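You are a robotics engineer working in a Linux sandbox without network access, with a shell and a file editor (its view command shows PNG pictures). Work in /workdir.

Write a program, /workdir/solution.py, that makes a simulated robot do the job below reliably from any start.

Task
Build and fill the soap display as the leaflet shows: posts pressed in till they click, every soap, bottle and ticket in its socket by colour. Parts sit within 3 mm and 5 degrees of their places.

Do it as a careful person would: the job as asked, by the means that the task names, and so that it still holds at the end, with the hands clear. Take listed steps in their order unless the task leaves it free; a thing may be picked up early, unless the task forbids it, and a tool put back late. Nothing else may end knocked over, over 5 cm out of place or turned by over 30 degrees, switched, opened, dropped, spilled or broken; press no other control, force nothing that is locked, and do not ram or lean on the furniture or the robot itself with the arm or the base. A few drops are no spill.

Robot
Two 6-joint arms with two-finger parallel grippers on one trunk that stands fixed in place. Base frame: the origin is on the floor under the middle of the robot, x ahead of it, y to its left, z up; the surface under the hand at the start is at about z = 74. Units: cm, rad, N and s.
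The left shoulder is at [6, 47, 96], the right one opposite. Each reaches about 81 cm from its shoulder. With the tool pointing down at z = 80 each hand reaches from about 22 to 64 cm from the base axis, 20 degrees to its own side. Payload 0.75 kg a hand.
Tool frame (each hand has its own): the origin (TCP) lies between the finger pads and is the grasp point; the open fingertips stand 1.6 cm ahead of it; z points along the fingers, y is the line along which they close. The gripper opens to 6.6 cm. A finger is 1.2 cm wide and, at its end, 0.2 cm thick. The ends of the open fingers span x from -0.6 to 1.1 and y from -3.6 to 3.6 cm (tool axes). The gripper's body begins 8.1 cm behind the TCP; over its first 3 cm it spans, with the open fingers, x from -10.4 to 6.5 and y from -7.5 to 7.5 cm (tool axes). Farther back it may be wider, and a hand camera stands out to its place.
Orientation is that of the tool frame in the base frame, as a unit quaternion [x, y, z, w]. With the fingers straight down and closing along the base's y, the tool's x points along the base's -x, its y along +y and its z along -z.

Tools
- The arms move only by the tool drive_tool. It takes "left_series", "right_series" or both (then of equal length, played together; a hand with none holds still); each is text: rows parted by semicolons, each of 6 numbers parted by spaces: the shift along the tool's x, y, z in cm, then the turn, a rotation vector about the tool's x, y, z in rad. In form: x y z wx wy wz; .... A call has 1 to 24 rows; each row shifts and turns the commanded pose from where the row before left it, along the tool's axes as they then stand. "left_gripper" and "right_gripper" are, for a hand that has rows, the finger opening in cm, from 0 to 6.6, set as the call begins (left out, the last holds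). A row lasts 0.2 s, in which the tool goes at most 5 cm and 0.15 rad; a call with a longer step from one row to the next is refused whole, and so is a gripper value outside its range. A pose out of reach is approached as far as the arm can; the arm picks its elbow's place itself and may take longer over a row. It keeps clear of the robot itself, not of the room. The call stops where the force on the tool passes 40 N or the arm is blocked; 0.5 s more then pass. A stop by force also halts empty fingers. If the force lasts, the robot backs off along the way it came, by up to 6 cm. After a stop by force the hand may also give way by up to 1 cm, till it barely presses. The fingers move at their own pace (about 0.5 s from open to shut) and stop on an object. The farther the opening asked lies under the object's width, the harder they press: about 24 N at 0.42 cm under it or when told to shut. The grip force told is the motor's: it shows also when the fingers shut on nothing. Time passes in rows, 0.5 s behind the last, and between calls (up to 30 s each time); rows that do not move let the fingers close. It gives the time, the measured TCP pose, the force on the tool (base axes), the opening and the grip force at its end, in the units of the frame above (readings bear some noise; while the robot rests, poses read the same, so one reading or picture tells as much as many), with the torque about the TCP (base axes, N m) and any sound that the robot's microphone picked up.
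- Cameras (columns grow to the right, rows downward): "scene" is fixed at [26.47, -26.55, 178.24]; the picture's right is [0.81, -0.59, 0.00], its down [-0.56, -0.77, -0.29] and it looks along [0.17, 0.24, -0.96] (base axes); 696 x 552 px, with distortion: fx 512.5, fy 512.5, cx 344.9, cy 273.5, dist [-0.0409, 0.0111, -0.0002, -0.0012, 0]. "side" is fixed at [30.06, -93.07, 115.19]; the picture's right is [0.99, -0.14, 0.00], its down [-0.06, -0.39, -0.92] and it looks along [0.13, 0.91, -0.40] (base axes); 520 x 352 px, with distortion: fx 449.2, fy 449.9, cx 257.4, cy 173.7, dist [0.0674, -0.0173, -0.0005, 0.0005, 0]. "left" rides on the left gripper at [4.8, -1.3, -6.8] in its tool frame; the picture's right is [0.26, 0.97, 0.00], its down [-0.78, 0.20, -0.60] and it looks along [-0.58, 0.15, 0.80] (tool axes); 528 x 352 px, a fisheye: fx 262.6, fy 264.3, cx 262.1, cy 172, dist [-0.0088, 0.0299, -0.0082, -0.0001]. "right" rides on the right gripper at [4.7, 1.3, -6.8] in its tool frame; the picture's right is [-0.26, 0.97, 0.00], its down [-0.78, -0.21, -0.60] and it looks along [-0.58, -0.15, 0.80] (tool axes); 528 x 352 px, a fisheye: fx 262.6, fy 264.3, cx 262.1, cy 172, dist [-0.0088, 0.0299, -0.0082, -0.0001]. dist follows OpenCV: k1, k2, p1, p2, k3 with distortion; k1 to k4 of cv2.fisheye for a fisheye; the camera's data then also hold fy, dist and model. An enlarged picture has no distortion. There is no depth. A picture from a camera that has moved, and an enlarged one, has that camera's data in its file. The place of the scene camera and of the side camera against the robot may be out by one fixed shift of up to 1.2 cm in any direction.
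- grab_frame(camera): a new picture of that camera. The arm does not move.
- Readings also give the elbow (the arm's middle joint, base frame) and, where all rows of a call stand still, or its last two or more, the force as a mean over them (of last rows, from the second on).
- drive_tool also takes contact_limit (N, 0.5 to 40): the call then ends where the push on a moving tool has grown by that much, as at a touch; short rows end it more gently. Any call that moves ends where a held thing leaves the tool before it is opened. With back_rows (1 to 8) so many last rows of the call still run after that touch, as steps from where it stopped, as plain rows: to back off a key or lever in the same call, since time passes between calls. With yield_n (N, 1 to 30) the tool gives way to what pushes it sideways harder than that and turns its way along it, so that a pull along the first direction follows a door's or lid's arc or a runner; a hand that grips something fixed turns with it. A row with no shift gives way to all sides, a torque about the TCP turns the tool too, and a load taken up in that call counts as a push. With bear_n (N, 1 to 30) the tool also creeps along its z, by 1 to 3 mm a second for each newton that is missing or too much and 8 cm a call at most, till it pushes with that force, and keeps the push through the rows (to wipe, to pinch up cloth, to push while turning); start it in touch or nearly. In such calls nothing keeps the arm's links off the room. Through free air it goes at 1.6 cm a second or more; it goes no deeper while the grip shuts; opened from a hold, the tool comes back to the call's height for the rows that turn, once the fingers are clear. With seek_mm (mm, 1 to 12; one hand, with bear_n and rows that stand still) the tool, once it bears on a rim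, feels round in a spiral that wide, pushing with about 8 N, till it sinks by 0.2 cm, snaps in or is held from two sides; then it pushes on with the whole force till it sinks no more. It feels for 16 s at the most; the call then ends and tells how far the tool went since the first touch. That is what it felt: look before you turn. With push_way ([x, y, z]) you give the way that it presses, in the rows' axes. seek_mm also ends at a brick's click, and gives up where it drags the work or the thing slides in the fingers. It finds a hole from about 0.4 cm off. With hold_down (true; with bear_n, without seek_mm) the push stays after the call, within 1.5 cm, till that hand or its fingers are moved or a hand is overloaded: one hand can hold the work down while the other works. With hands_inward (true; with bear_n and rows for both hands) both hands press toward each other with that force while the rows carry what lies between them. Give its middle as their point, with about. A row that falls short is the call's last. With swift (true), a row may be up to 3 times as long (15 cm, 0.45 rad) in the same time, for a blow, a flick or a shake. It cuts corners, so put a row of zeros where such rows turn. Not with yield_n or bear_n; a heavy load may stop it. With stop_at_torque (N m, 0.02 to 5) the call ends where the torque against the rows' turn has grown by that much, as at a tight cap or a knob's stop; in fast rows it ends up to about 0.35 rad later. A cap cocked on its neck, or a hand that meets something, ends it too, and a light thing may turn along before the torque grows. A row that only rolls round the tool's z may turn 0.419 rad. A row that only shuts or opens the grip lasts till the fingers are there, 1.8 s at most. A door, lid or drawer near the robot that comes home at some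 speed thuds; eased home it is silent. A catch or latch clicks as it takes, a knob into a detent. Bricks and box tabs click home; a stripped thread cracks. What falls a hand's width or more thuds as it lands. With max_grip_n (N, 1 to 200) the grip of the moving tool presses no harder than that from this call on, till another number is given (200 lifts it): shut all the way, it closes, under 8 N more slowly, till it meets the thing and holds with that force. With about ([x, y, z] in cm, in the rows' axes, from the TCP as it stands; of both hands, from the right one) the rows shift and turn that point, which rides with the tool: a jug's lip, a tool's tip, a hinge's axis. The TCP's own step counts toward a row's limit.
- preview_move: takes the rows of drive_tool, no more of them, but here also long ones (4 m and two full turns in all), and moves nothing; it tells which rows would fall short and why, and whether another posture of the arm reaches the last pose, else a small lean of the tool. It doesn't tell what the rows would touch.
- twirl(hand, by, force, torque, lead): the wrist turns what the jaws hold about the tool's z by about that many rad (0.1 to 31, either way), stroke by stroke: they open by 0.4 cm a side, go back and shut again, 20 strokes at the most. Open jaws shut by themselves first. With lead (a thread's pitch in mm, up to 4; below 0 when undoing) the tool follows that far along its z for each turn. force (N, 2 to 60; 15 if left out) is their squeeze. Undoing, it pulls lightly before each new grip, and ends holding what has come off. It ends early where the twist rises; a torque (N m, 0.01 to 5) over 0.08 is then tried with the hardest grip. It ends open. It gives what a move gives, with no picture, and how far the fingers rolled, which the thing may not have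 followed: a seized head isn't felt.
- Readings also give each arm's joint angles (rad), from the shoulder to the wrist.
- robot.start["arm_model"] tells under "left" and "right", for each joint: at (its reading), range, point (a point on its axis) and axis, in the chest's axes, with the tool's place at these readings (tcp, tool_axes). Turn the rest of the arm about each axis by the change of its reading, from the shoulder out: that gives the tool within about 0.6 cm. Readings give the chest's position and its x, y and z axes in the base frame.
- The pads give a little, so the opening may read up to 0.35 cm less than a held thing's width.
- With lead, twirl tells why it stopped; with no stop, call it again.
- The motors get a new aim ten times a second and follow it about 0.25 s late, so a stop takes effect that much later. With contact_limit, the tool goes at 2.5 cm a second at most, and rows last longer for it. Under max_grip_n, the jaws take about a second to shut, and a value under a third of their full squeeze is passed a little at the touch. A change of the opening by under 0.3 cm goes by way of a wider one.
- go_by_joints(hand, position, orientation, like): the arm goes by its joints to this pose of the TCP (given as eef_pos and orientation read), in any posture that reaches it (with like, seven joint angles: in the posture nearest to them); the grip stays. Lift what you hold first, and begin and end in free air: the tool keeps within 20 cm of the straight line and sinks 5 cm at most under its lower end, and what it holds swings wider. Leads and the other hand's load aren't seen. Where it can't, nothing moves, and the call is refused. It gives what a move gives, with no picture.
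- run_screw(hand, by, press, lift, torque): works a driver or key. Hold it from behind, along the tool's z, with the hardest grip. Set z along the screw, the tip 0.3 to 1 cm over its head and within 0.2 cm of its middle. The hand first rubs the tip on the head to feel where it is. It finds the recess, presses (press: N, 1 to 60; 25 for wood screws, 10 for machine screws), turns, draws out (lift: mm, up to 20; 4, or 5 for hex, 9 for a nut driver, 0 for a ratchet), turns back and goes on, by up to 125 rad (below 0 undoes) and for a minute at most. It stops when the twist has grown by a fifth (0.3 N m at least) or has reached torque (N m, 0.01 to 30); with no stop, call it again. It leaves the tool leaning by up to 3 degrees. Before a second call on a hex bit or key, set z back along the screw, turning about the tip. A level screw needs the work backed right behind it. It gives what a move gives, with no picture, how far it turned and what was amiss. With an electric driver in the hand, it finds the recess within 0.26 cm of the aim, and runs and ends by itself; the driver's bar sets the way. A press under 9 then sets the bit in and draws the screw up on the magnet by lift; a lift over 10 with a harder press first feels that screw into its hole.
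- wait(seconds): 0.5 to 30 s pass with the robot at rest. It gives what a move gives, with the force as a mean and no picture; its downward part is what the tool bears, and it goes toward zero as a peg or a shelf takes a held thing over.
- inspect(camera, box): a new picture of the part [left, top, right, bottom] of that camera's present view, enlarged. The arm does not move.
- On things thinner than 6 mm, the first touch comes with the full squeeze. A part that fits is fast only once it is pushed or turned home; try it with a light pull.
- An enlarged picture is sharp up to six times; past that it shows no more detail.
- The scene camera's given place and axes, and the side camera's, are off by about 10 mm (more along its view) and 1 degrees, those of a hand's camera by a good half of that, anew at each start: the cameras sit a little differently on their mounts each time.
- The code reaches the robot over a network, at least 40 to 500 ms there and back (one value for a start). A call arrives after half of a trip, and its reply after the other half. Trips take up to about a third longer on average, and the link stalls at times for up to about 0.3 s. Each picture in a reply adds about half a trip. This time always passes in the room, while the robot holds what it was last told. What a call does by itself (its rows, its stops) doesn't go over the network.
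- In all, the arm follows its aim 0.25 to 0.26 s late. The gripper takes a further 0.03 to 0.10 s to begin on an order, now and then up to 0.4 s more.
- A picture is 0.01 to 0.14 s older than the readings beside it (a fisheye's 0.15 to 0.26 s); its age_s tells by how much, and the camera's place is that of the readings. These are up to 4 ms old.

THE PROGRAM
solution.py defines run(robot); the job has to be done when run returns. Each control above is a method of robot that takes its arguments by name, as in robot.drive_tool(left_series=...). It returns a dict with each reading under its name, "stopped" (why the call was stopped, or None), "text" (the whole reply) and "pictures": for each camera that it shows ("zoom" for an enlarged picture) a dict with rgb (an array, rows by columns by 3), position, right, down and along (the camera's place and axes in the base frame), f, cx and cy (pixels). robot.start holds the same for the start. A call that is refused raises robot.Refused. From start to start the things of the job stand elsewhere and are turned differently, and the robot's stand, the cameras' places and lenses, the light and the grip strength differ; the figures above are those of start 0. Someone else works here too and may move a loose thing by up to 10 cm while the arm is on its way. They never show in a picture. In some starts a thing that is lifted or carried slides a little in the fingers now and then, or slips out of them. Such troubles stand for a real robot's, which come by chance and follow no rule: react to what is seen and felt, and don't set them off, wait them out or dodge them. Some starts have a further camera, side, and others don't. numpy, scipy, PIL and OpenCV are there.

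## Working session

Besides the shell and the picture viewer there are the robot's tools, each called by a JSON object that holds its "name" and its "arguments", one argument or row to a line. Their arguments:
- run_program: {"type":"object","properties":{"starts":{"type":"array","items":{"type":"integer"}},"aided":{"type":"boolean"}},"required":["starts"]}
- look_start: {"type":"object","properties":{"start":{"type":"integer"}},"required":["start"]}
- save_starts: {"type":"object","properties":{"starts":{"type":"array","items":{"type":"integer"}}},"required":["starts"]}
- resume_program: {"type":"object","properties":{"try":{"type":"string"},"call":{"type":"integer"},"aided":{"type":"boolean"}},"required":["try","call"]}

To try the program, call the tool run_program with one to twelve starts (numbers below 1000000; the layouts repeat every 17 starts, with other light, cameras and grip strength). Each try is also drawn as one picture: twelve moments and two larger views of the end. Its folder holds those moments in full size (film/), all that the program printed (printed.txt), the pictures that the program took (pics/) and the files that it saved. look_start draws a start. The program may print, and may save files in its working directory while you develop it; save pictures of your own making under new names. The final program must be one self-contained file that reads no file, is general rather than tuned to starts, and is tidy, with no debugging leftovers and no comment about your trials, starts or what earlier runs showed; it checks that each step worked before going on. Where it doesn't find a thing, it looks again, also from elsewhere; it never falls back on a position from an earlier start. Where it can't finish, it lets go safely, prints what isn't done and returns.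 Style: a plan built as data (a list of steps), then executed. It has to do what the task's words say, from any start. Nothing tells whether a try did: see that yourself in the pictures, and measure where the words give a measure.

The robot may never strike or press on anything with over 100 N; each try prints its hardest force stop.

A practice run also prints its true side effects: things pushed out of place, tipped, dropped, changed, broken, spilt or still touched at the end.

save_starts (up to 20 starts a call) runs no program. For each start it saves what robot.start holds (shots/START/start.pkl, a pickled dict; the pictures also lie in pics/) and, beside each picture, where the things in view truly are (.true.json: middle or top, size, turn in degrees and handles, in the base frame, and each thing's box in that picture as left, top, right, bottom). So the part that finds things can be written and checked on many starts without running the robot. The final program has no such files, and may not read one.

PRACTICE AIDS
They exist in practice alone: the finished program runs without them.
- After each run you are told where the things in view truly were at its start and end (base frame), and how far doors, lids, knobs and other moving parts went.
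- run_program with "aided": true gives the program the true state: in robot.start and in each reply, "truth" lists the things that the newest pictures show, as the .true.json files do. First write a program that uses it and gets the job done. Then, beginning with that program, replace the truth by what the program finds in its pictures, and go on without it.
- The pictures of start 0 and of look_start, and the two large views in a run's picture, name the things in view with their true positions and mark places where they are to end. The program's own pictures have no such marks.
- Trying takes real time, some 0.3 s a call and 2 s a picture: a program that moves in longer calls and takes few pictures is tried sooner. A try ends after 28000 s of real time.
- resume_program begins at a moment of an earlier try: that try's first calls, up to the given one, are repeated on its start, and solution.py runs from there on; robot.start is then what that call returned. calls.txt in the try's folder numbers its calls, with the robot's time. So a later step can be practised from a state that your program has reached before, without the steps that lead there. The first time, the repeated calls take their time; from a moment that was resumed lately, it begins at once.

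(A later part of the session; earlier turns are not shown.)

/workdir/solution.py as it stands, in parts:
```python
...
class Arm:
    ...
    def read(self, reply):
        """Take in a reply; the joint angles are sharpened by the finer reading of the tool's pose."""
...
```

{"name": "run_program", "arguments": {
  "starts": [240,241,242,243,244,246,247,249,250,251,267,268]
}}

```text
start 240: the program ran to its end; ended at 1721 s after 1178 calls; force stops 0; side effects: none; picture: runs/023_start240/film.png
truly, at the start (base frame, cm): display base middle [52.5, 3.3, 75.1], turned -95.0 degrees; shelf support middle [35.0, -33.0, 74.6], turned 78.0 degrees; shelf support middle [52.3, -31.2, 74.6], turned 99.0 degrees; bottle shelf middle [29.7, 2.6, 74.9], turned -88.0 degrees; header board middle [58.0, -28.0, 77.9], turned -90.0 degrees; pink soap box middle [59.3, 36.5, 77.3], turned -168.0 degrees; pink price ticket middle [36.7, 22.5, 76.1], turned -90.0 degrees; yellow soap box middle [39.9, 29.8, 77.3], turned -124.0 degrees; yellow price ticket middle [48.1, 22.5, 76.1], turned -90.0 degrees; green soap box middle [55.6, 26.8, 77.3], turned 162.0 degrees; green price ticket middle [40.5, 22.5, 76.1], turned -90.0 degrees; blue soap box middle [34.1, 32.8, 77.3], turned 68.0 degrees; blue price ticket middle [32.9, 22.5, 76.1], turned -90.0 degrees; purple soap box middle [41.4, 36.2, 77.3], turned 92.0 degrees; purple price ticket middle [44.3, 22.5, 76.1], turned -90.0 degrees; orange hand wash bottle middle [51.4, 34.2, 78.6], turned 170.0 degrees
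truly, at the end (base frame, cm): display base middle [42.0, 2.8, 75.1], turned -97.0 degrees; shelf support middle [46.2, 14.6, 78.9], turned -97.0 degrees; shelf support middle [43.1, -9.8, 78.9], turned 83.0 degrees; bottle shelf middle [44.7, 2.3, 82.6], turned -97.0 degrees; header board middle [48.6, 2.1, 99.0], turned -97.0 degrees; pink soap box middle [40.6, 14.3, 78.3], turned -97.0 degrees; pink price ticket middle [36.8, 14.7, 76.7], turned -97.0 degrees; yellow soap box middle [39.8, 8.7, 78.3], turned 83.0 degrees; yellow price ticket middle [36.1, 9.1, 76.7], turned -97.0 degrees; green soap box middle [39.2, 3.2, 78.3], turned -97.0 degrees; green price ticket middle [35.4, 3.5, 76.7], turned -97.0 degrees; blue soap box middle [38.5, -2.4, 78.3], turned -97.0 degrees; blue price ticket middle [34.7, -1.9, 76.7], turned 83.0 degrees; purple soap box middle [37.8, -8.0, 78.3], turned -97.0 degrees; purple price ticket middle [34.0, -7.6, 76.7], turned -97.0 degrees; orange hand wash bottle middle [43.8, -5.7, 86.9], turned -107.0 degrees

start 241: the program ran to its end; ended at 1439 s after 1063 calls; force stops 0; side effects: none; picture: runs/023_start241/film.png
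truly, at the start (base frame, cm): display base middle [53.5, -4.0, 75.1], turned -90.0 degrees; shelf support middle [35.6, -38.8, 74.6], turned 74.0 degrees; shelf support middle [50.3, -39.7, 74.6], turned 72.0 degrees; bottle shelf middle [34.3, -2.3, 74.9], turned -91.0 degrees; header board middle [58.0, -33.0, 77.9], turned -90.0 degrees; pink soap box middle [65.2, 35.3, 77.3], turned -60.0 degrees; pink price ticket middle [36.7, 17.5, 76.1], turned -90.0 degrees; yellow soap box middle [29.3, 36.1, 77.3], turned -7.0 degrees; yellow price ticket middle [48.1, 17.5, 76.1], turned -90.0 degrees; green soap box middle [58.1, 18.6, 77.3], turned -121.0 degrees; green price ticket middle [40.5, 17.5, 76.1], turned -90.0 degrees; blue soap box middle [41.2, 9.2, 77.3], turned 83.0 degrees; blue price ticket middle [32.9, 17.5, 76.1], turned -90.0 degrees; purple soap box middle [62.6, 29.4, 77.3], turned -22.0 degrees; purple price ticket middle [44.3, 17.5, 76.1], turned -90.0 degrees; orange hand wash bottle middle [42.5, 35.4, 78.6], turned 135.0 degrees
truly, at the end (base frame, cm): display base middle [41.2, 1.4, 75.1], turned -167.0 degrees; shelf support middle [53.7, 1.5, 78.9], turned 13.0 degrees; shelf support middle [29.8, -3.9, 78.9], turned 13.0 degrees; bottle shelf middle [41.8, -1.2, 82.6], turned -167.0 degrees; header board middle [42.5, -5.1, 99.0], turned -167.0 degrees; pink soap box middle [51.5, 6.6, 78.3], turned -167.0 degrees; pink price ticket middle [50.6, 10.4, 76.7], turned 13.0 degrees; yellow soap box middle [46.0, 5.4, 78.3], turned -167.0 degrees; yellow price ticket middle [45.2, 9.1, 76.7], turned -167.0 degrees; green soap box middle [40.6, 4.1, 78.3], turned -167.0 degrees; green price ticket middle [39.7, 7.9, 76.7], turned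 13.0 degrees; blue soap box middle [35.0, 2.9, 78.3], turned -167.0 degrees; blue price ticket middle [34.3, 6.6, 76.7], turned 13.0 degrees; purple soap box middle [29.7, 1.6, 78.3], turned -167.0 degrees; purple price ticket middle [28.8, 5.4, 76.7], turned -167.0 degrees; orange hand wash bottle middle [49.6, 0.5, 86.9], turned 168.0 degrees

start 242: the program ran to its end; ended at 1627 s after 1067 calls; force stops 0; side effects: none; picture: runs/023_start242/film.png
truly, at the start (base frame, cm): display base middle [48.4, -0.9, 75.1], turned -90.0 degrees; shelf support middle [32.6, -40.9, 74.6], turned 91.0 degrees; shelf support middle [43.7, -39.8, 74.6], turned 70.0 degrees; bottle shelf middle [34.4, -5.0, 74.9], turned -88.0 degrees; header board middle [58.0, -33.0, 77.9], turned -90.0 degrees; pink soap box middle [28.1, 13.7, 77.3], turned 106.0 degrees; pink price ticket middle [36.7, 17.5, 76.1], turned -90.0 degrees; yellow soap box middle [47.4, 28.5, 77.3], turned 17.0 degrees; yellow price ticket middle [48.1, 17.5, 76.1], turned -90.0 degrees; green soap box middle [64.9, 28.7, 77.3], turned 70.0 degrees; green price ticket middle [40.5, 17.5, 76.1], turned -90.0 degrees; blue soap box middle [65.1, 17.3, 77.3], turned -178.0 degrees; blue price ticket middle [32.9, 17.5, 76.1], turned -90.0 degrees; purple soap box middle [27.0, -0.6, 77.3], turned 17.0 degrees; purple price ticket middle [44.3, 17.5, 76.1], turned -90.0 degrees; orange hand wash bottle middle [55.6, 26.7, 78.6], turned -138.0 degrees
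truly, at the end (base frame, cm): display base middle [38.5, -4.9, 75.1], turned -105.0 degrees; shelf support middle [44.2, 6.3, 78.9], turned 75.0 degrees; shelf support middle [37.9, -17.5, 78.9], turned 75.0 degrees; bottle shelf middle [41.0, -5.7, 82.6], turned 75.0 degrees; header board middle [44.9, -6.6, 99.0], turned -105.0 degrees; pink soap box middle [38.7, 6.6, 78.3], turned -105.0 degrees; pink price ticket middle [35.0, 7.6, 76.7], turned 75.0 degrees; yellow soap box middle [37.2, 1.2, 78.3], turned 75.0 degrees; yellow price ticket middle [33.6, 2.2, 76.7], turned -105.0 degrees; green soap box middle [35.7, -4.1, 78.3], turned 75.0 degrees; green price ticket middle [32.1, -3.2, 76.7], turned 75.0 degrees; blue soap box middle [34.4, -9.6, 78.3], turned 75.0 degrees; blue price ticket middle [30.6, -8.6, 76.7], turned 75.0 degrees; purple soap box middle [32.9, -15.0, 78.3], turned -105.0 degrees; purple price ticket middle [29.2, -14.0, 76.7], turned -105.0 degrees; orange hand wash bottle middle [38.9, -13.4, 86.9], turned -61.0 degrees

start 243: the program ran to its end; ended at 1585 s after 1047 calls; force stops 0; side effects: none; picture: runs/023_start243/film.png
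truly, at the start (base frame, cm): display base middle [49.5, -3.5, 75.1], turned -90.0 degrees; shelf support middle [31.7, -38.6, 74.6], turned 111.0 degrees; shelf support middle [46.1, -37.9, 74.6], turned 73.0 degrees; bottle shelf middle [30.9, -1.0, 74.9], turned -94.0 degrees; header board middle [58.0, -33.0, 77.9], turned -90.0 degrees; pink soap box middle [51.2, 26.1, 77.3], turned 115.0 degrees; pink price ticket middle [36.7, 17.5, 76.1], turned -90.0 degrees; yellow soap box middle [30.3, 28.7, 77.3], turned -8.0 degrees; yellow price ticket middle [48.1, 17.5, 76.1], turned -90.0 degrees; green soap box middle [65.3, 3.1, 77.3], turned -133.0 degrees; green price ticket middle [40.5, 17.5, 76.1], turned -90.0 degrees; blue soap box middle [67.0, 9.6, 77.3], turned -128.0 degrees; blue price ticket middle [32.9, 17.5, 76.1], turned -90.0 degrees; purple soap box middle [45.3, 27.9, 77.3], turned -69.0 degrees; purple price ticket middle [44.3, 17.5, 76.1], turned -90.0 degrees; orange hand wash bottle middle [55.9, 37.7, 78.6], turned -90.0 degrees
truly, at the end (base frame, cm): display base middle [37.7, -3.5, 75.1], turned -105.0 degrees; shelf support middle [43.4, 7.6, 78.9], turned 74.0 degrees; shelf support middle [36.9, -16.1, 78.9], turned 75.0 degrees; bottle shelf middle [40.1, -4.3, 82.6], turned -105.0 degrees; header board middle [44.1, -5.1, 99.0], turned -105.0 degrees; pink soap box middle [37.9, 8.1, 78.3], turned 75.0 degrees; pink price ticket middle [34.2, 9.1, 76.7], turned -106.0 degrees; yellow soap box middle [36.4, 2.6, 78.3], turned -105.0 degrees; yellow price ticket middle [32.7, 3.7, 76.7], turned -105.0 degrees; green soap box middle [34.9, -2.7, 78.3], turned -105.0 degrees; green price ticket middle [31.2, -1.7, 76.7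], turned -106.0 degrees; blue soap box middle [33.4, -8.1, 78.3], turned -105.0 degrees; blue price ticket middle [29.7, -7.1, 76.7], turned 75.0 degrees; purple soap box middle [31.9, -13.5, 78.3], turned -105.0 degrees; purple price ticket middle [28.2, -12.5, 76.7], turned -105.0 degrees; orange hand wash bottle middle [42.3, 3.5, 86.9], turned -15.0 degrees

start 244: the program ran to its end; ended at 1453 s after 1025 calls; force stops 0; side effects: none; picture: runs/023_start244/film.png
truly, at the start (base frame, cm): display base middle [52.7, -2.3, 75.1], turned -99.0 degrees; shelf support middle [32.7, -37.9, 74.6], turned 101.0 degrees; shelf support middle [49.5, -36.9, 74.6], turned 112.0 degrees; bottle shelf middle [31.9, -5.7, 74.9], turned -91.0 degrees; header board middle [58.0, -33.0, 77.9], turned -90.0 degrees; pink soap box middle [50.7, 28.9, 77.3], turned 102.0 degrees; pink price ticket middle [36.7, 17.5, 76.1], turned -90.0 degrees; yellow soap box middle [54.9, 17.5, 77.3], turned -134.0 degrees; yellow price ticket middle [48.1, 17.5, 76.1], turned -90.0 degrees; green soap box middle [58.8, 27.7, 77.3], turned -92.0 degrees; green price ticket middle [40.5, 17.5, 76.1], turned -90.0 degrees; blue soap box middle [29.1, 33.6, 77.3], turned 140.0 degrees; blue price ticket middle [32.9, 17.5, 76.1], turned -90.0 degrees; purple soap box middle [44.9, 32.8, 77.3], turned -136.0 degrees; purple price ticket middle [44.3, 17.5, 76.1], turned -90.0 degrees; orange hand wash bottle middle [42.5, 25.6, 78.6], turned -173.0 degrees
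truly, at the end (base frame, cm): display base middle [41.9, 2.2, 75.1], turned -169.0 degrees; shelf support middle [54.5, 1.9, 78.9], turned 11.0 degrees; shelf support middle [30.4, -2.6, 78.9], turned 11.0 degrees; bottle shelf middle [42.5, -0.4, 82.6], turned -169.0 degrees; header board middle [43.1, -4.3, 99.0], turned -169.0 degrees; pink soap box middle [52.5, 7.1, 78.3], turned 10.0 degrees; pink price ticket middle [51.7, 10.9, 76.7], turned -169.0 degrees; yellow soap box middle [47.0, 6.1, 78.3], turned -169.0 degrees; yellow price ticket middle [46.1, 9.9, 76.7], turned -169.0 degrees; green soap box middle [41.5, 5.0, 78.3], turned -169.0 degrees; green price ticket middle [40.7, 8.8, 76.7], turned -169.0 degrees; blue soap box middle [36.0, 4.0, 78.3], turned -169.0 degrees; blue price ticket middle [35.2, 7.8, 76.7], turned 10.0 degrees; purple soap box middle [30.4, 2.9, 78.3], turned -169.0 degrees; purple price ticket middle [29.7, 6.7, 76.7], turned -169.0 degrees; orange hand wash bottle middle [34.5, -2.0, 86.9], turned 159.0 degrees

start 246: the program ran to its end; ended at 1529 s after 1039 calls; force stops 0; side effects: none; picture: runs/023_start246/film.png
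truly, at the start (base frame, cm): display base middle [49.3, -1.6, 75.1], turned -84.0 degrees; shelf support middle [33.3, -41.9, 74.6], turned 110.0 degrees; shelf support middle [46.9, -40.0, 74.6], turned 109.0 degrees; bottle shelf middle [32.5, -1.3, 74.9], turned -93.0 degrees; header board middle [58.0, -33.0, 77.9], turned -90.0 degrees; pink soap box middle [56.2, 27.9, 77.3], turned 171.0 degrees; pink price ticket middle [36.7, 17.5, 76.1], turned -90.0 degrees; yellow soap box middle [37.9, 28.8, 77.3], turned -40.0 degrees; yellow price ticket middle [48.1, 17.5, 76.1], turned -90.0 degrees; green soap box middle [57.2, 18.7, 77.3], turned -26.0 degrees; green price ticket middle [40.5, 17.5, 76.1], turned -90.0 degrees; blue soap box middle [28.9, 26.0, 77.3], turned -58.0 degrees; blue price ticket middle [32.9, 17.5, 76.1], turned -90.0 degrees; purple soap box middle [50.0, 29.6, 77.3], turned -110.0 degrees; purple price ticket middle [44.3, 17.5, 76.1], turned -90.0 degrees; orange hand wash bottle middle [45.0, 37.6, 78.6], turned -110.0 degrees
truly, at the end (base frame, cm): display base middle [42.4, -1.8, 75.1], turned -165.0 degrees; shelf support middle [31.2, -7.4, 78.9], turned 15.0 degrees; shelf support middle [55.0, -1.1, 78.9], turned 15.0 degrees; bottle shelf middle [43.1, -4.2, 82.6], turned -165.0 degrees; header board middle [44.0, -8.2, 99.0], turned -165.0 degrees; pink soap box middle [52.5, 3.9, 78.3], turned -165.0 degrees; pink price ticket middle [51.4, 7.6, 76.7], turned 15.0 degrees; yellow soap box middle [47.1, 2.4, 78.3], turned 15.0 degrees; yellow price ticket middle [46.1, 6.1, 76.7], turned -165.0 degrees; green soap box middle [41.7, 1.0, 78.3], turned -165.0 degrees; green price ticket middle [40.7, 4.7, 76.7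], turned -165.0 degrees; blue soap box middle [36.3, -0.5, 78.3], turned 15.0 degrees; blue price ticket middle [35.3, 3.2, 76.7], turned 15.0 degrees; purple soap box middle [30.9, -1.9, 78.3], turned -165.0 degrees; purple price ticket middle [29.8, 1.8, 76.7], turned -165.0 degrees; orange hand wash bottle middle [50.9, -2.1, 86.9], turned -113.0 degrees

start 247: the program ran to its end; ended at 1493 s after 1056 calls; force stops 0; side effects: none; picture: runs/023_start247/film.png
truly, at the start (base frame, cm): display base middle [49.8, 3.4, 75.1], turned 98.0 degrees; shelf support middle [34.9, -37.9, 74.6], turned 76.0 degrees; shelf support middle [50.4, -34.8, 74.6], turned 117.0 degrees; bottle shelf middle [31.8, -0.5, 74.9], turned 77.0 degrees; header board middle [58.0, -28.0, 77.9], turned -90.0 degrees; pink soap box middle [56.5, 28.1, 77.3], turned 82.0 degrees; pink price ticket middle [36.7, 22.5, 76.1], turned -90.0 degrees; yellow soap box middle [29.7, 43.5, 77.3], turned -19.0 degrees; yellow price ticket middle [48.1, 22.5, 76.1], turned -90.0 degrees; green soap box middle [41.2, 31.9, 77.3], turned -130.0 degrees; green price ticket middle [40.5, 22.5, 76.1], turned -90.0 degrees; blue soap box middle [30.4, 29.2, 77.3], turned 166.0 degrees; blue price ticket middle [32.9, 22.5, 76.1], turned -90.0 degrees; purple soap box middle [49.8, 30.2, 77.3], turned -51.0 degrees; purple price ticket middle [44.3, 22.5, 76.1], turned -90.0 degrees; orange hand wash bottle middle [44.6, 39.7, 78.6], turned -80.0 degrees
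truly, at the end (base frame, cm): display base middle [39.3, 7.2, 75.1], turned 175.0 degrees; shelf support middle [26.8, 5.7, 78.9], turned -5.0 degrees; shelf support middle [51.3, 3.5, 78.9], turned 175.0 degrees; bottle shelf middle [39.1, 4.5, 82.6], turned 175.0 degrees; header board middle [38.6, 0.6, 99.0], turned 175.0 degrees; pink soap box middle [50.8, 9.1, 78.3], turned -5.0 degrees; pink price ticket middle [51.1, 12.9, 76.7], turned -5.0 degrees; yellow soap box middle [45.2, 9.6, 78.3], turned -5.0 degrees; yellow price ticket middle [45.5, 13.4, 76.7], turned 175.0 degrees; green soap box middle [39.6, 10.0, 78.3], turned -5.0 degrees; green price ticket middle [39.9, 13.9, 76.7], turned -5.0 degrees; blue soap box middle [34.0, 10.5, 78.3], turned 175.0 degrees; blue price ticket middle [34.3, 14.4, 76.7], turned -5.0 degrees; purple soap box middle [28.4, 11.0, 78.3], turned 175.0 degrees; purple price ticket middle [28.8, 14.8, 76.7], turned 175.0 degrees; orange hand wash bottle middle [47.2, 3.7, 86.9], turned -65.0 degrees

start 249: the program ran to its end; ended at 1804 s after 1360 calls; force stops 0; side effects: none; picture: runs/023_start249/film.png
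truly, at the start (base frame, cm): display base middle [58.8, -3.7, 75.1], turned -90.0 degrees; shelf support middle [38.8, -40.2, 74.6], turned 90.0 degrees; shelf support middle [55.7, -39.9, 74.6], turned 56.0 degrees; bottle shelf middle [43.4, -2.9, 74.9], turned -80.0 degrees; header board middle [63.0, -33.0, 77.9], turned -90.0 degrees; pink soap box middle [33.8, 3.2, 77.3], turned -87.0 degrees; pink price ticket middle [41.7, 17.5, 76.1], turned -90.0 degrees; yellow soap box middle [54.9, 24.4, 77.3], turned 130.0 degrees; yellow price ticket middle [53.1, 17.5, 76.1], turned -90.0 degrees; green soap box middle [69.4, 17.1, 77.3], turned -91.0 degrees; green price ticket middle [45.5, 17.5, 76.1], turned -90.0 degrees; blue soap box middle [40.3, 28.5, 77.3], turned -126.0 degrees; blue price ticket middle [37.9, 17.5, 76.1], turned -90.0 degrees; purple soap box middle [47.9, 31.2, 77.3], turned -167.0 degrees; purple price ticket middle [49.3, 17.5, 76.1], turned -90.0 degrees; orange hand wash bottle middle [56.0, 31.2, 78.6], turned -116.0 degrees
truly, at the end (base frame, cm): display base middle [44.8, 2.0, 75.1], turned -169.0 degrees; shelf support middle [33.2, -2.9, 78.9], turned 11.0 degrees; shelf support middle [57.3, 1.9, 78.9], turned 11.0 degrees; bottle shelf middle [45.2, -0.5, 82.6], turned -169.0 degrees; header board middle [46.2, -4.4, 99.0], turned -169.0 degrees; pink soap box middle [55.2, 6.9, 78.3], turned 11.0 degrees; pink price ticket middle [54.4, 10.8, 76.7], turned -169.0 degrees; yellow soap box middle [49.7, 5.9, 78.3], turned 11.0 degrees; yellow price ticket middle [49.0, 9.6, 76.7], turned -169.0 degrees; green soap box middle [44.3, 4.8, 78.3], turned -169.0 degrees; green price ticket middle [43.5, 8.5, 76.7],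 turned -169.0 degrees; blue soap box middle [38.7, 3.7, 78.3], turned 11.0 degrees; blue price ticket middle [38.0, 7.5, 76.7], turned 11.0 degrees; purple soap box middle [33.2, 2.6, 78.3], turned -169.0 degrees; purple price ticket middle [32.5, 6.3, 76.7], turned -169.0 degrees; orange hand wash bottle middle [37.2, -2.1, 86.9], turned -44.0 degrees

start 250: the program ran to its end; ended at 1623 s after 1117 calls; force stops 0; side effects: none; picture: runs/023_start250/film.png
truly, at the start (base frame, cm): display base middle [47.4, 4.5, 75.1], turned 91.0 degrees; shelf support middle [34.7, -31.8, 74.6], turned 98.0 degrees; shelf support middle [42.4, -31.0, 74.6], turned 86.0 degrees; bottle shelf middle [31.2, 0.0, 74.9], turned -88.0 degrees; header board middle [58.0, -28.0, 77.9], turned -90.0 degrees; pink soap box middle [61.1, 4.9, 77.3], turned 150.0 degrees; pink price ticket middle [36.7, 22.5, 76.1], turned -90.0 degrees; yellow soap box middle [57.1, 27.8, 77.3], turned -138.0 degrees; yellow price ticket middle [48.1, 22.5, 76.1], turned -90.0 degrees; green soap box middle [60.6, 15.8, 77.3], turned -97.0 degrees; green price ticket middle [40.5, 22.5, 76.1], turned -90.0 degrees; blue soap box middle [35.4, 33.5, 77.3], turned 95.0 degrees; blue price ticket middle [32.9, 22.5, 76.1], turned -90.0 degrees; purple soap box middle [43.3, 33.3, 77.3], turned 36.0 degrees; purple price ticket middle [44.3, 22.5, 76.1], turned -90.0 degrees; orange hand wash bottle middle [46.9, 39.3, 78.6], turned 97.0 degrees
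truly, at the end (base frame, cm): display base middle [41.6, 5.3, 75.1], turned 176.0 degrees; shelf support middle [29.2, 3.5, 78.9], turned 176.0 degrees; shelf support middle [53.7, 1.8, 78.9], turned 176.0 degrees; bottle shelf middle [41.5, 2.6, 82.6], turned -4.0 degrees; header board middle [41.1, -1.3, 99.0], turned 176.0 degrees; pink soap box middle [53.0, 7.3, 78.3], turned -4.0 degrees; pink price ticket middle [53.2, 11.1, 76.7], turned 176.0 degrees; yellow soap box middle [47.4, 7.7, 78.3], turned 176.0 degrees; yellow price ticket middle [47.7, 11.5, 76.7], turned 176.0 degrees; green soap box middle [41.8, 8.1, 78.3], turned 176.0 degrees; green price ticket middle [42.1, 11.9, 76.7], turned -4.0 degrees; blue soap box middle [36.2, 8.5, 78.3], turned -4.0 degrees; blue price ticket middle [36.5, 12.3, 76.7], turned -4.0 degrees; purple soap box middle [30.6, 8.9, 78.3], turned -4.0 degrees; purple price ticket middle [30.9, 12.7, 76.7], turned 176.0 degrees; orange hand wash bottle middle [49.6, 1.9, 86.9], turned 133.0 degrees

start 251: the program ran to its end; ended at 1758 s after 1089 calls; force stops 0; side effects: none; picture: runs/023_start251/film.png
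truly, at the start (base frame, cm): display base middle [54.8, 0.5, 75.1], turned 85.0 degrees; shelf support middle [38.5, -36.9, 74.6], turned 112.0 degrees; shelf support middle [51.9, -34.3, 74.6], turned 112.0 degrees; bottle shelf middle [36.7, 0.8, 74.9], turned 95.0 degrees; header board middle [63.0, -28.0, 77.9], turned -90.0 degrees; pink soap box middle [66.0, 21.0, 77.3], turned -34.0 degrees; pink price ticket middle [41.7, 22.5, 76.1], turned -90.0 degrees; yellow soap box middle [37.5, 32.9, 77.3], turned 5.0 degrees; yellow price ticket middle [53.1, 22.5, 76.1], turned -90.0 degrees; green soap box middle [62.9, 27.1, 77.3], turned -142.0 degrees; green price ticket middle [45.5, 22.5, 76.1], turned -90.0 degrees; blue soap box middle [45.5, 30.4, 77.3], turned -51.0 degrees; blue price ticket middle [37.9, 22.5, 76.1], turned -90.0 degrees; purple soap box middle [54.8, 27.3, 77.3], turned -1.0 degrees; purple price ticket middle [49.3, 22.5, 76.1], turned -90.0 degrees; orange hand wash bottle middle [61.8, 40.0, 78.6], turned 69.0 degrees
truly, at the end (base frame, cm): display base middle [44.9, 4.1, 75.1], turned -180.0 degrees; shelf support middle [32.7, 1.5, 78.9], turned 0.0 degrees; shelf support middle [57.2, 1.5, 78.9], turned 180.0 degrees; bottle shelf middle [44.9, 1.5, 82.6], turned 180.0 degrees; header board middle [44.8, -2.5, 99.0], turned -180.0 degrees; pink soap box middle [56.1, 6.9, 78.3], turned 0.0 degrees; pink price ticket middle [56.1, 10.8, 76.7], turned 0.0 degrees; yellow soap box middle [50.6, 6.9, 78.3], turned 0.0 degrees; yellow price ticket middle [50.6, 10.8, 76.7], turned 180.0 degrees; green soap box middle [45.0, 7.0, 78.3], turned -180.0 degrees; green price ticket middle [45.0, 10.8, 76.7], turned -180.0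 degrees; blue soap box middle [39.4, 7.0, 78.3], turned -180.0 degrees; blue price ticket middle [39.4, 10.7, 76.7], turned 0.0 degrees; purple soap box middle [33.8, 6.9, 78.3], turned 0.0 degrees; purple price ticket middle [33.8, 10.8, 76.7], turned -180.0 degrees; orange hand wash bottle middle [36.8, 1.6, 86.9], turned 89.0 degrees

start 267: the program ran to its end; ended at 1521 s after 1142 calls; force stops 0; side effects: none; picture: runs/023_start267/film.png
truly, at the start (base frame, cm): display base middle [47.4, 4.5, 75.1], turned 91.0 degrees; shelf support middle [34.7, -31.8, 74.6], turned 98.0 degrees; shelf support middle [42.4, -31.0, 74.6], turned 86.0 degrees; bottle shelf middle [31.2, 0.0, 74.9], turned -88.0 degrees; header board middle [58.0, -28.0, 77.9], turned -90.0 degrees; pink soap box middle [61.1, 4.9, 77.3], turned 150.0 degrees; pink price ticket middle [36.7, 22.5, 76.1], turned -90.0 degrees; yellow soap box middle [57.1, 27.8, 77.3], turned -138.0 degrees; yellow price ticket middle [48.1, 22.5, 76.1], turned -90.0 degrees; green soap box middle [60.6, 15.8, 77.3], turned -97.0 degrees; green price ticket middle [40.5, 22.5, 76.1], turned -90.0 degrees; blue soap box middle [35.3, 33.5, 77.3], turned 95.0 degrees; blue price ticket middle [32.9, 22.5, 76.1], turned -90.0 degrees; purple soap box middle [43.3, 33.3, 77.3], turned 36.0 degrees; purple price ticket middle [44.3, 22.5, 76.1], turned -90.0 degrees; orange hand wash bottle middle [46.9, 39.3, 78.6], turned 97.0 degrees
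truly, at the end (base frame, cm): display base middle [40.0, -4.3, 75.1], turned -178.0 degrees; shelf support middle [27.8, -7.4, 78.9], turned -178.0 degrees; shelf support middle [52.4, -6.6, 78.9], turned -178.0 degrees; bottle shelf middle [40.1, -7.0, 82.6], turned 2.0 degrees; header board middle [40.3, -10.9, 99.0], turned -178.0 degrees; pink soap box middle [51.1, -1.1, 78.3], turned -178.0 degrees; pink price ticket middle [51.0, 2.7, 76.7], turned -178.0 degrees; yellow soap box middle [45.5, -1.3, 78.3], turned -178.0 degrees; yellow price ticket middle [45.4, 2.5, 76.7], turned -178.0 degrees; green soap box middle [39.9, -1.5, 78.3], turned -178.0 degrees; green price ticket middle [39.8, 2.3, 76.7], turned 2.0 degrees; blue soap box middle [34.4, -1.7, 78.3], turned -178.0 degrees; blue price ticket middle [34.2, 2.2, 76.7], turned 1.0 degrees; purple soap box middle [28.8, -1.8, 78.3], turned 1.0 degrees; purple price ticket middle [28.6, 2.0, 76.7], turned -178.0 degrees; orange hand wash bottle middle [48.2, -6.9, 86.9], turned 100.0 degrees

start 268: the program ran to its end; ended at 1454 s after 1079 calls; force stops 0; side effects: none; picture: runs/023_start268/film.png
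truly, at the start (base frame, cm): display base middle [54.8, 0.5, 75.1], turned 85.0 degrees; shelf support middle [38.5, -36.9, 74.6], turned 112.0 degrees; shelf support middle [51.9, -34.2, 74.6], turned 113.0 degrees; bottle shelf middle [36.7, 0.8, 74.9], turned 95.0 degrees; header board middle [63.0, -28.0, 77.9], turned -90.0 degrees; pink soap box middle [66.0, 21.0, 77.3], turned -34.0 degrees; pink price ticket middle [41.7, 22.5, 76.1], turned -90.0 degrees; yellow soap box middle [37.5, 32.9, 77.3], turned 5.0 degrees; yellow price ticket middle [53.1, 22.5, 76.1], turned -90.0 degrees; green soap box middle [62.9, 27.1, 77.3], turned -142.0 degrees; green price ticket middle [45.5, 22.5, 76.1], turned -90.0 degrees; blue soap box middle [45.5, 30.5, 77.3], turned -51.0 degrees; blue price ticket middle [37.9, 22.5, 76.1], turned -90.0 degrees; purple soap box middle [54.8, 27.3, 77.3], turned -1.0 degrees; purple price ticket middle [49.3, 22.5, 76.1], turned -90.0 degrees; orange hand wash bottle middle [61.8, 40.0, 78.6], turned 69.0 degrees
truly, at the end (base frame, cm): display base middle [45.2, 3.5, 75.1], turned 174.0 degrees; shelf support middle [32.7, 2.3, 78.9], turned -6.0 degrees; shelf support middle [57.0, -0.4, 78.9], turned 174.0 degrees; bottle shelf middle [44.8, 0.9, 82.6], turned 174.0 degrees; header board middle [44.4, -3.0, 99.0], turned 174.0 degrees; pink soap box middle [56.7, 5.1, 78.3], turned -6.0 degrees; pink price ticket middle [57.1, 8.9, 76.7], turned 174.0 degrees; yellow soap box middle [51.1, 5.9, 78.3], turned -7.0 degrees; yellow price ticket middle [51.5, 9.6, 76.7], turned 174.0 degrees; green soap box middle [45.5, 6.4, 78.3], turned 173.0 degrees; green price ticket middle [45.9, 10.2, 76.7], turned 173.0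 degrees; blue soap box middle [39.9, 7.0, 78.3], turned 174.0 degrees; blue price ticket middle [40.4, 10.8, 76.7], turned -6.0 degrees; purple soap box middle [34.4, 7.6, 78.3], turned -6.0 degrees; purple price ticket middle [34.8, 11.4, 76.7], turned 174.0 degrees; orange hand wash bottle middle [36.7, 1.7, 86.9], turned 44.0 degrees
```

```bash
cd /workdir; python3 dev/si 023 | cut -c1-700
```

```text
#240 > ~su su ~su su sh2 ~po > ~po {345 white post has slipped out of fing} {346 Backing off, as right arm was stop} f(0.86 39,-21,0.7 u-0.0) ~po po2 po he bo bo bo bo so2 so7 so so so ti ti ti2 ti ti []
#241 > su su2 sh ~so ~po > > po po he bo bo bo bo so so so so2 so2 ti ti ti ti ti3 []
#242 > ~sh su su sh {224 wood shelf has slipped out of fing} f(0.98 31,-8,0.9 u1.0) sh {253 wood shelf has slipped out of fing} f(0.99 31,-8,0.9 u1.0) sh > > po po2 he bo bo bo bo so so so ~so so so ti ti ti ti ~ti ti []
#243 > su3 su sh > > > po3 po he bo bo bo bo so so ~so so so so2 ti ti ti ti ~ti ti []
#244 > su su sh3 ~po > > > po2 po he bo bo bo2 bo so so so so2 so ti ti ti ti ti []
#246 > su su sh ~po > > > po po he bo bo bo bo so so ~so so so so ti ti4 ti ti2 ti []
#247 ~su su ~su su sh ~po > > > > po po he bo bo bo bo so so so so so ti ti2 ti ti ti []
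#249 ~so ~sh > su su sh > > ~po po3 {404 white post has shifted too far in } f(0.79 32,10,0.5 u0.0) po {433 white post has slipped out of fing} {434 Backing off, as right arm was stop} f(0.82 30,10,0.7 u0.0) po ~po > > po3 he bo bo bo bo {818 there is no way to bring pink soap} ~so so so so {956 green soap has slipped out of fing} f(0.92 67,18,3.3 u1.0) so so2 so ti ti ti ti3 ti2 []
#250 > su su sh2 ~so > ~po ~po > > > po po he bo bo bo bo so so so2 so so ti ti ti ti ti []
#251 > su ~su su sh ~po > > > > po po he2 bo bo bo bo ~so so so so so so ti ti ti ti2 ti []
#267 > su su2 sh ~po > > > po po he bo bo bo bo ~so so so so4 so so ti ti ti ti ti4 []
#268 > su ~su su sh ~po > > > > po po2 he bo bo bo bo ~so so so so so so ti2 ti ti2 ti ti []
```

```bash
cd /workdir && cat dev/strip.py && python3 dev/strip.py && wc solution.py && python3 -c "import ast;ast.parse(open('solution.py').read())"
```

```text
# writes the final solution.py: src without the dev calls
import ast,glob,builtins
s=''.join(open(f).read() for f in sorted(glob.glob('/workdir/src/*.py')))
L=s.split('\n');drop=set(i for i,l in enumerate(L) if l.endswith('#dev'))
for n in ast.walk(ast.parse(s)):
    if isinstance(n,ast.Expr) and isinstance(n.value,ast.Call) and getattr(n.value.func,'id','') in('log','snap','save'):
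        drop|=set(range(n.lineno-1,n.end_lineno))
out='\n'.join(l for i,l in enumerate(L) if i not in drop)
t=ast.parse(out);open('/workdir/solution.py','w').write(out)
# crude lint
for f in ast.walk(t):
    if isinstance(f,ast.FunctionDef):
        st={n.id for n in ast.walk(f) if isinstance(n,ast.Name) and isinstance(n.ctx,ast.Store)}|{a.arg for a in f.args.args}
        ld={n.id for n in ast.walk(f) if isinstance(n,ast.Name) and not isinstance(n.ctx,ast.Store)}
        if st-ld-{'_','self'}: print('unused in',f.name,st-ld-{'_','self'})
used={n.id for n in ast.walk(t) if isinstance(n,ast.Name) and isinstance(n.ctx,ast.Load)}|{n.attr for n in ast.walk(t) if isinstance(n,ast.Attribute) and isinstance(n.ctx,ast.Load)}
made={n.name for n in ast.walk(t) if isinstance(n,(ast.FunctionDef,ast.ClassDef))}|{n.id for n in ast.walk(t) if isinstance(n,ast.Name) and isinstance(n.ctx,ast.Store)}|{(n.asname or n.name) for n in ast.walk(t) if isinstance(n,ast.alias)}|{n.attr for n in ast.walk(t) if isinstance(n,ast.Attribute) and isinstance(n.ctx,ast.Store)}
print('never used',made-used-{'run','_','__init__','__repr__'})
print('undefined',{n.id for n in ast.walk(t) if isinstance(n,ast.Name)}-made-set(dir(builtins))-{a.arg for a in ast.walk(t) if isinstance(a,ast.arg)}-{n.name for n in ast.walk(t) if isinstance(n,ast.ExceptHandler)})
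print(out.count('\n'),'lines; longest',max(map(len,out.split('\n'))))
never used set()
undefined set()
2344 lines; longest 138
  2344  14615 123459 solution.py
```

```bash
cd /workdir && grep -n "open(\|pickle\|import \|truth\|print(" solution.py | head -40; cp solution.py solution_024.py.bak
```

```text
1:import contextlib
2:import copy
3:import itertools
4:import math
5:from collections import Counter, namedtuple
7:import cv2
8:import numpy as np
9:from scipy.optimize import least_squares
10:from scipy.sparse.csgraph import dijkstra
11:from scipy.spatial.transform import Rotation
1991:                print(f"The {thing} is nowhere to be seen.")
2245:                print(f"Looking again, as {trouble}.")
2290:            print(f"Taking stock, as {trouble}.")
2306:                print(f"Backing off, as {trouble}.")
2339:        print(f"Giving up: {error}")
2342:        print(f"Not done: a {step.paint} {step.kind} is not in its place.")
2344:        print("The display is built and filled.")
```

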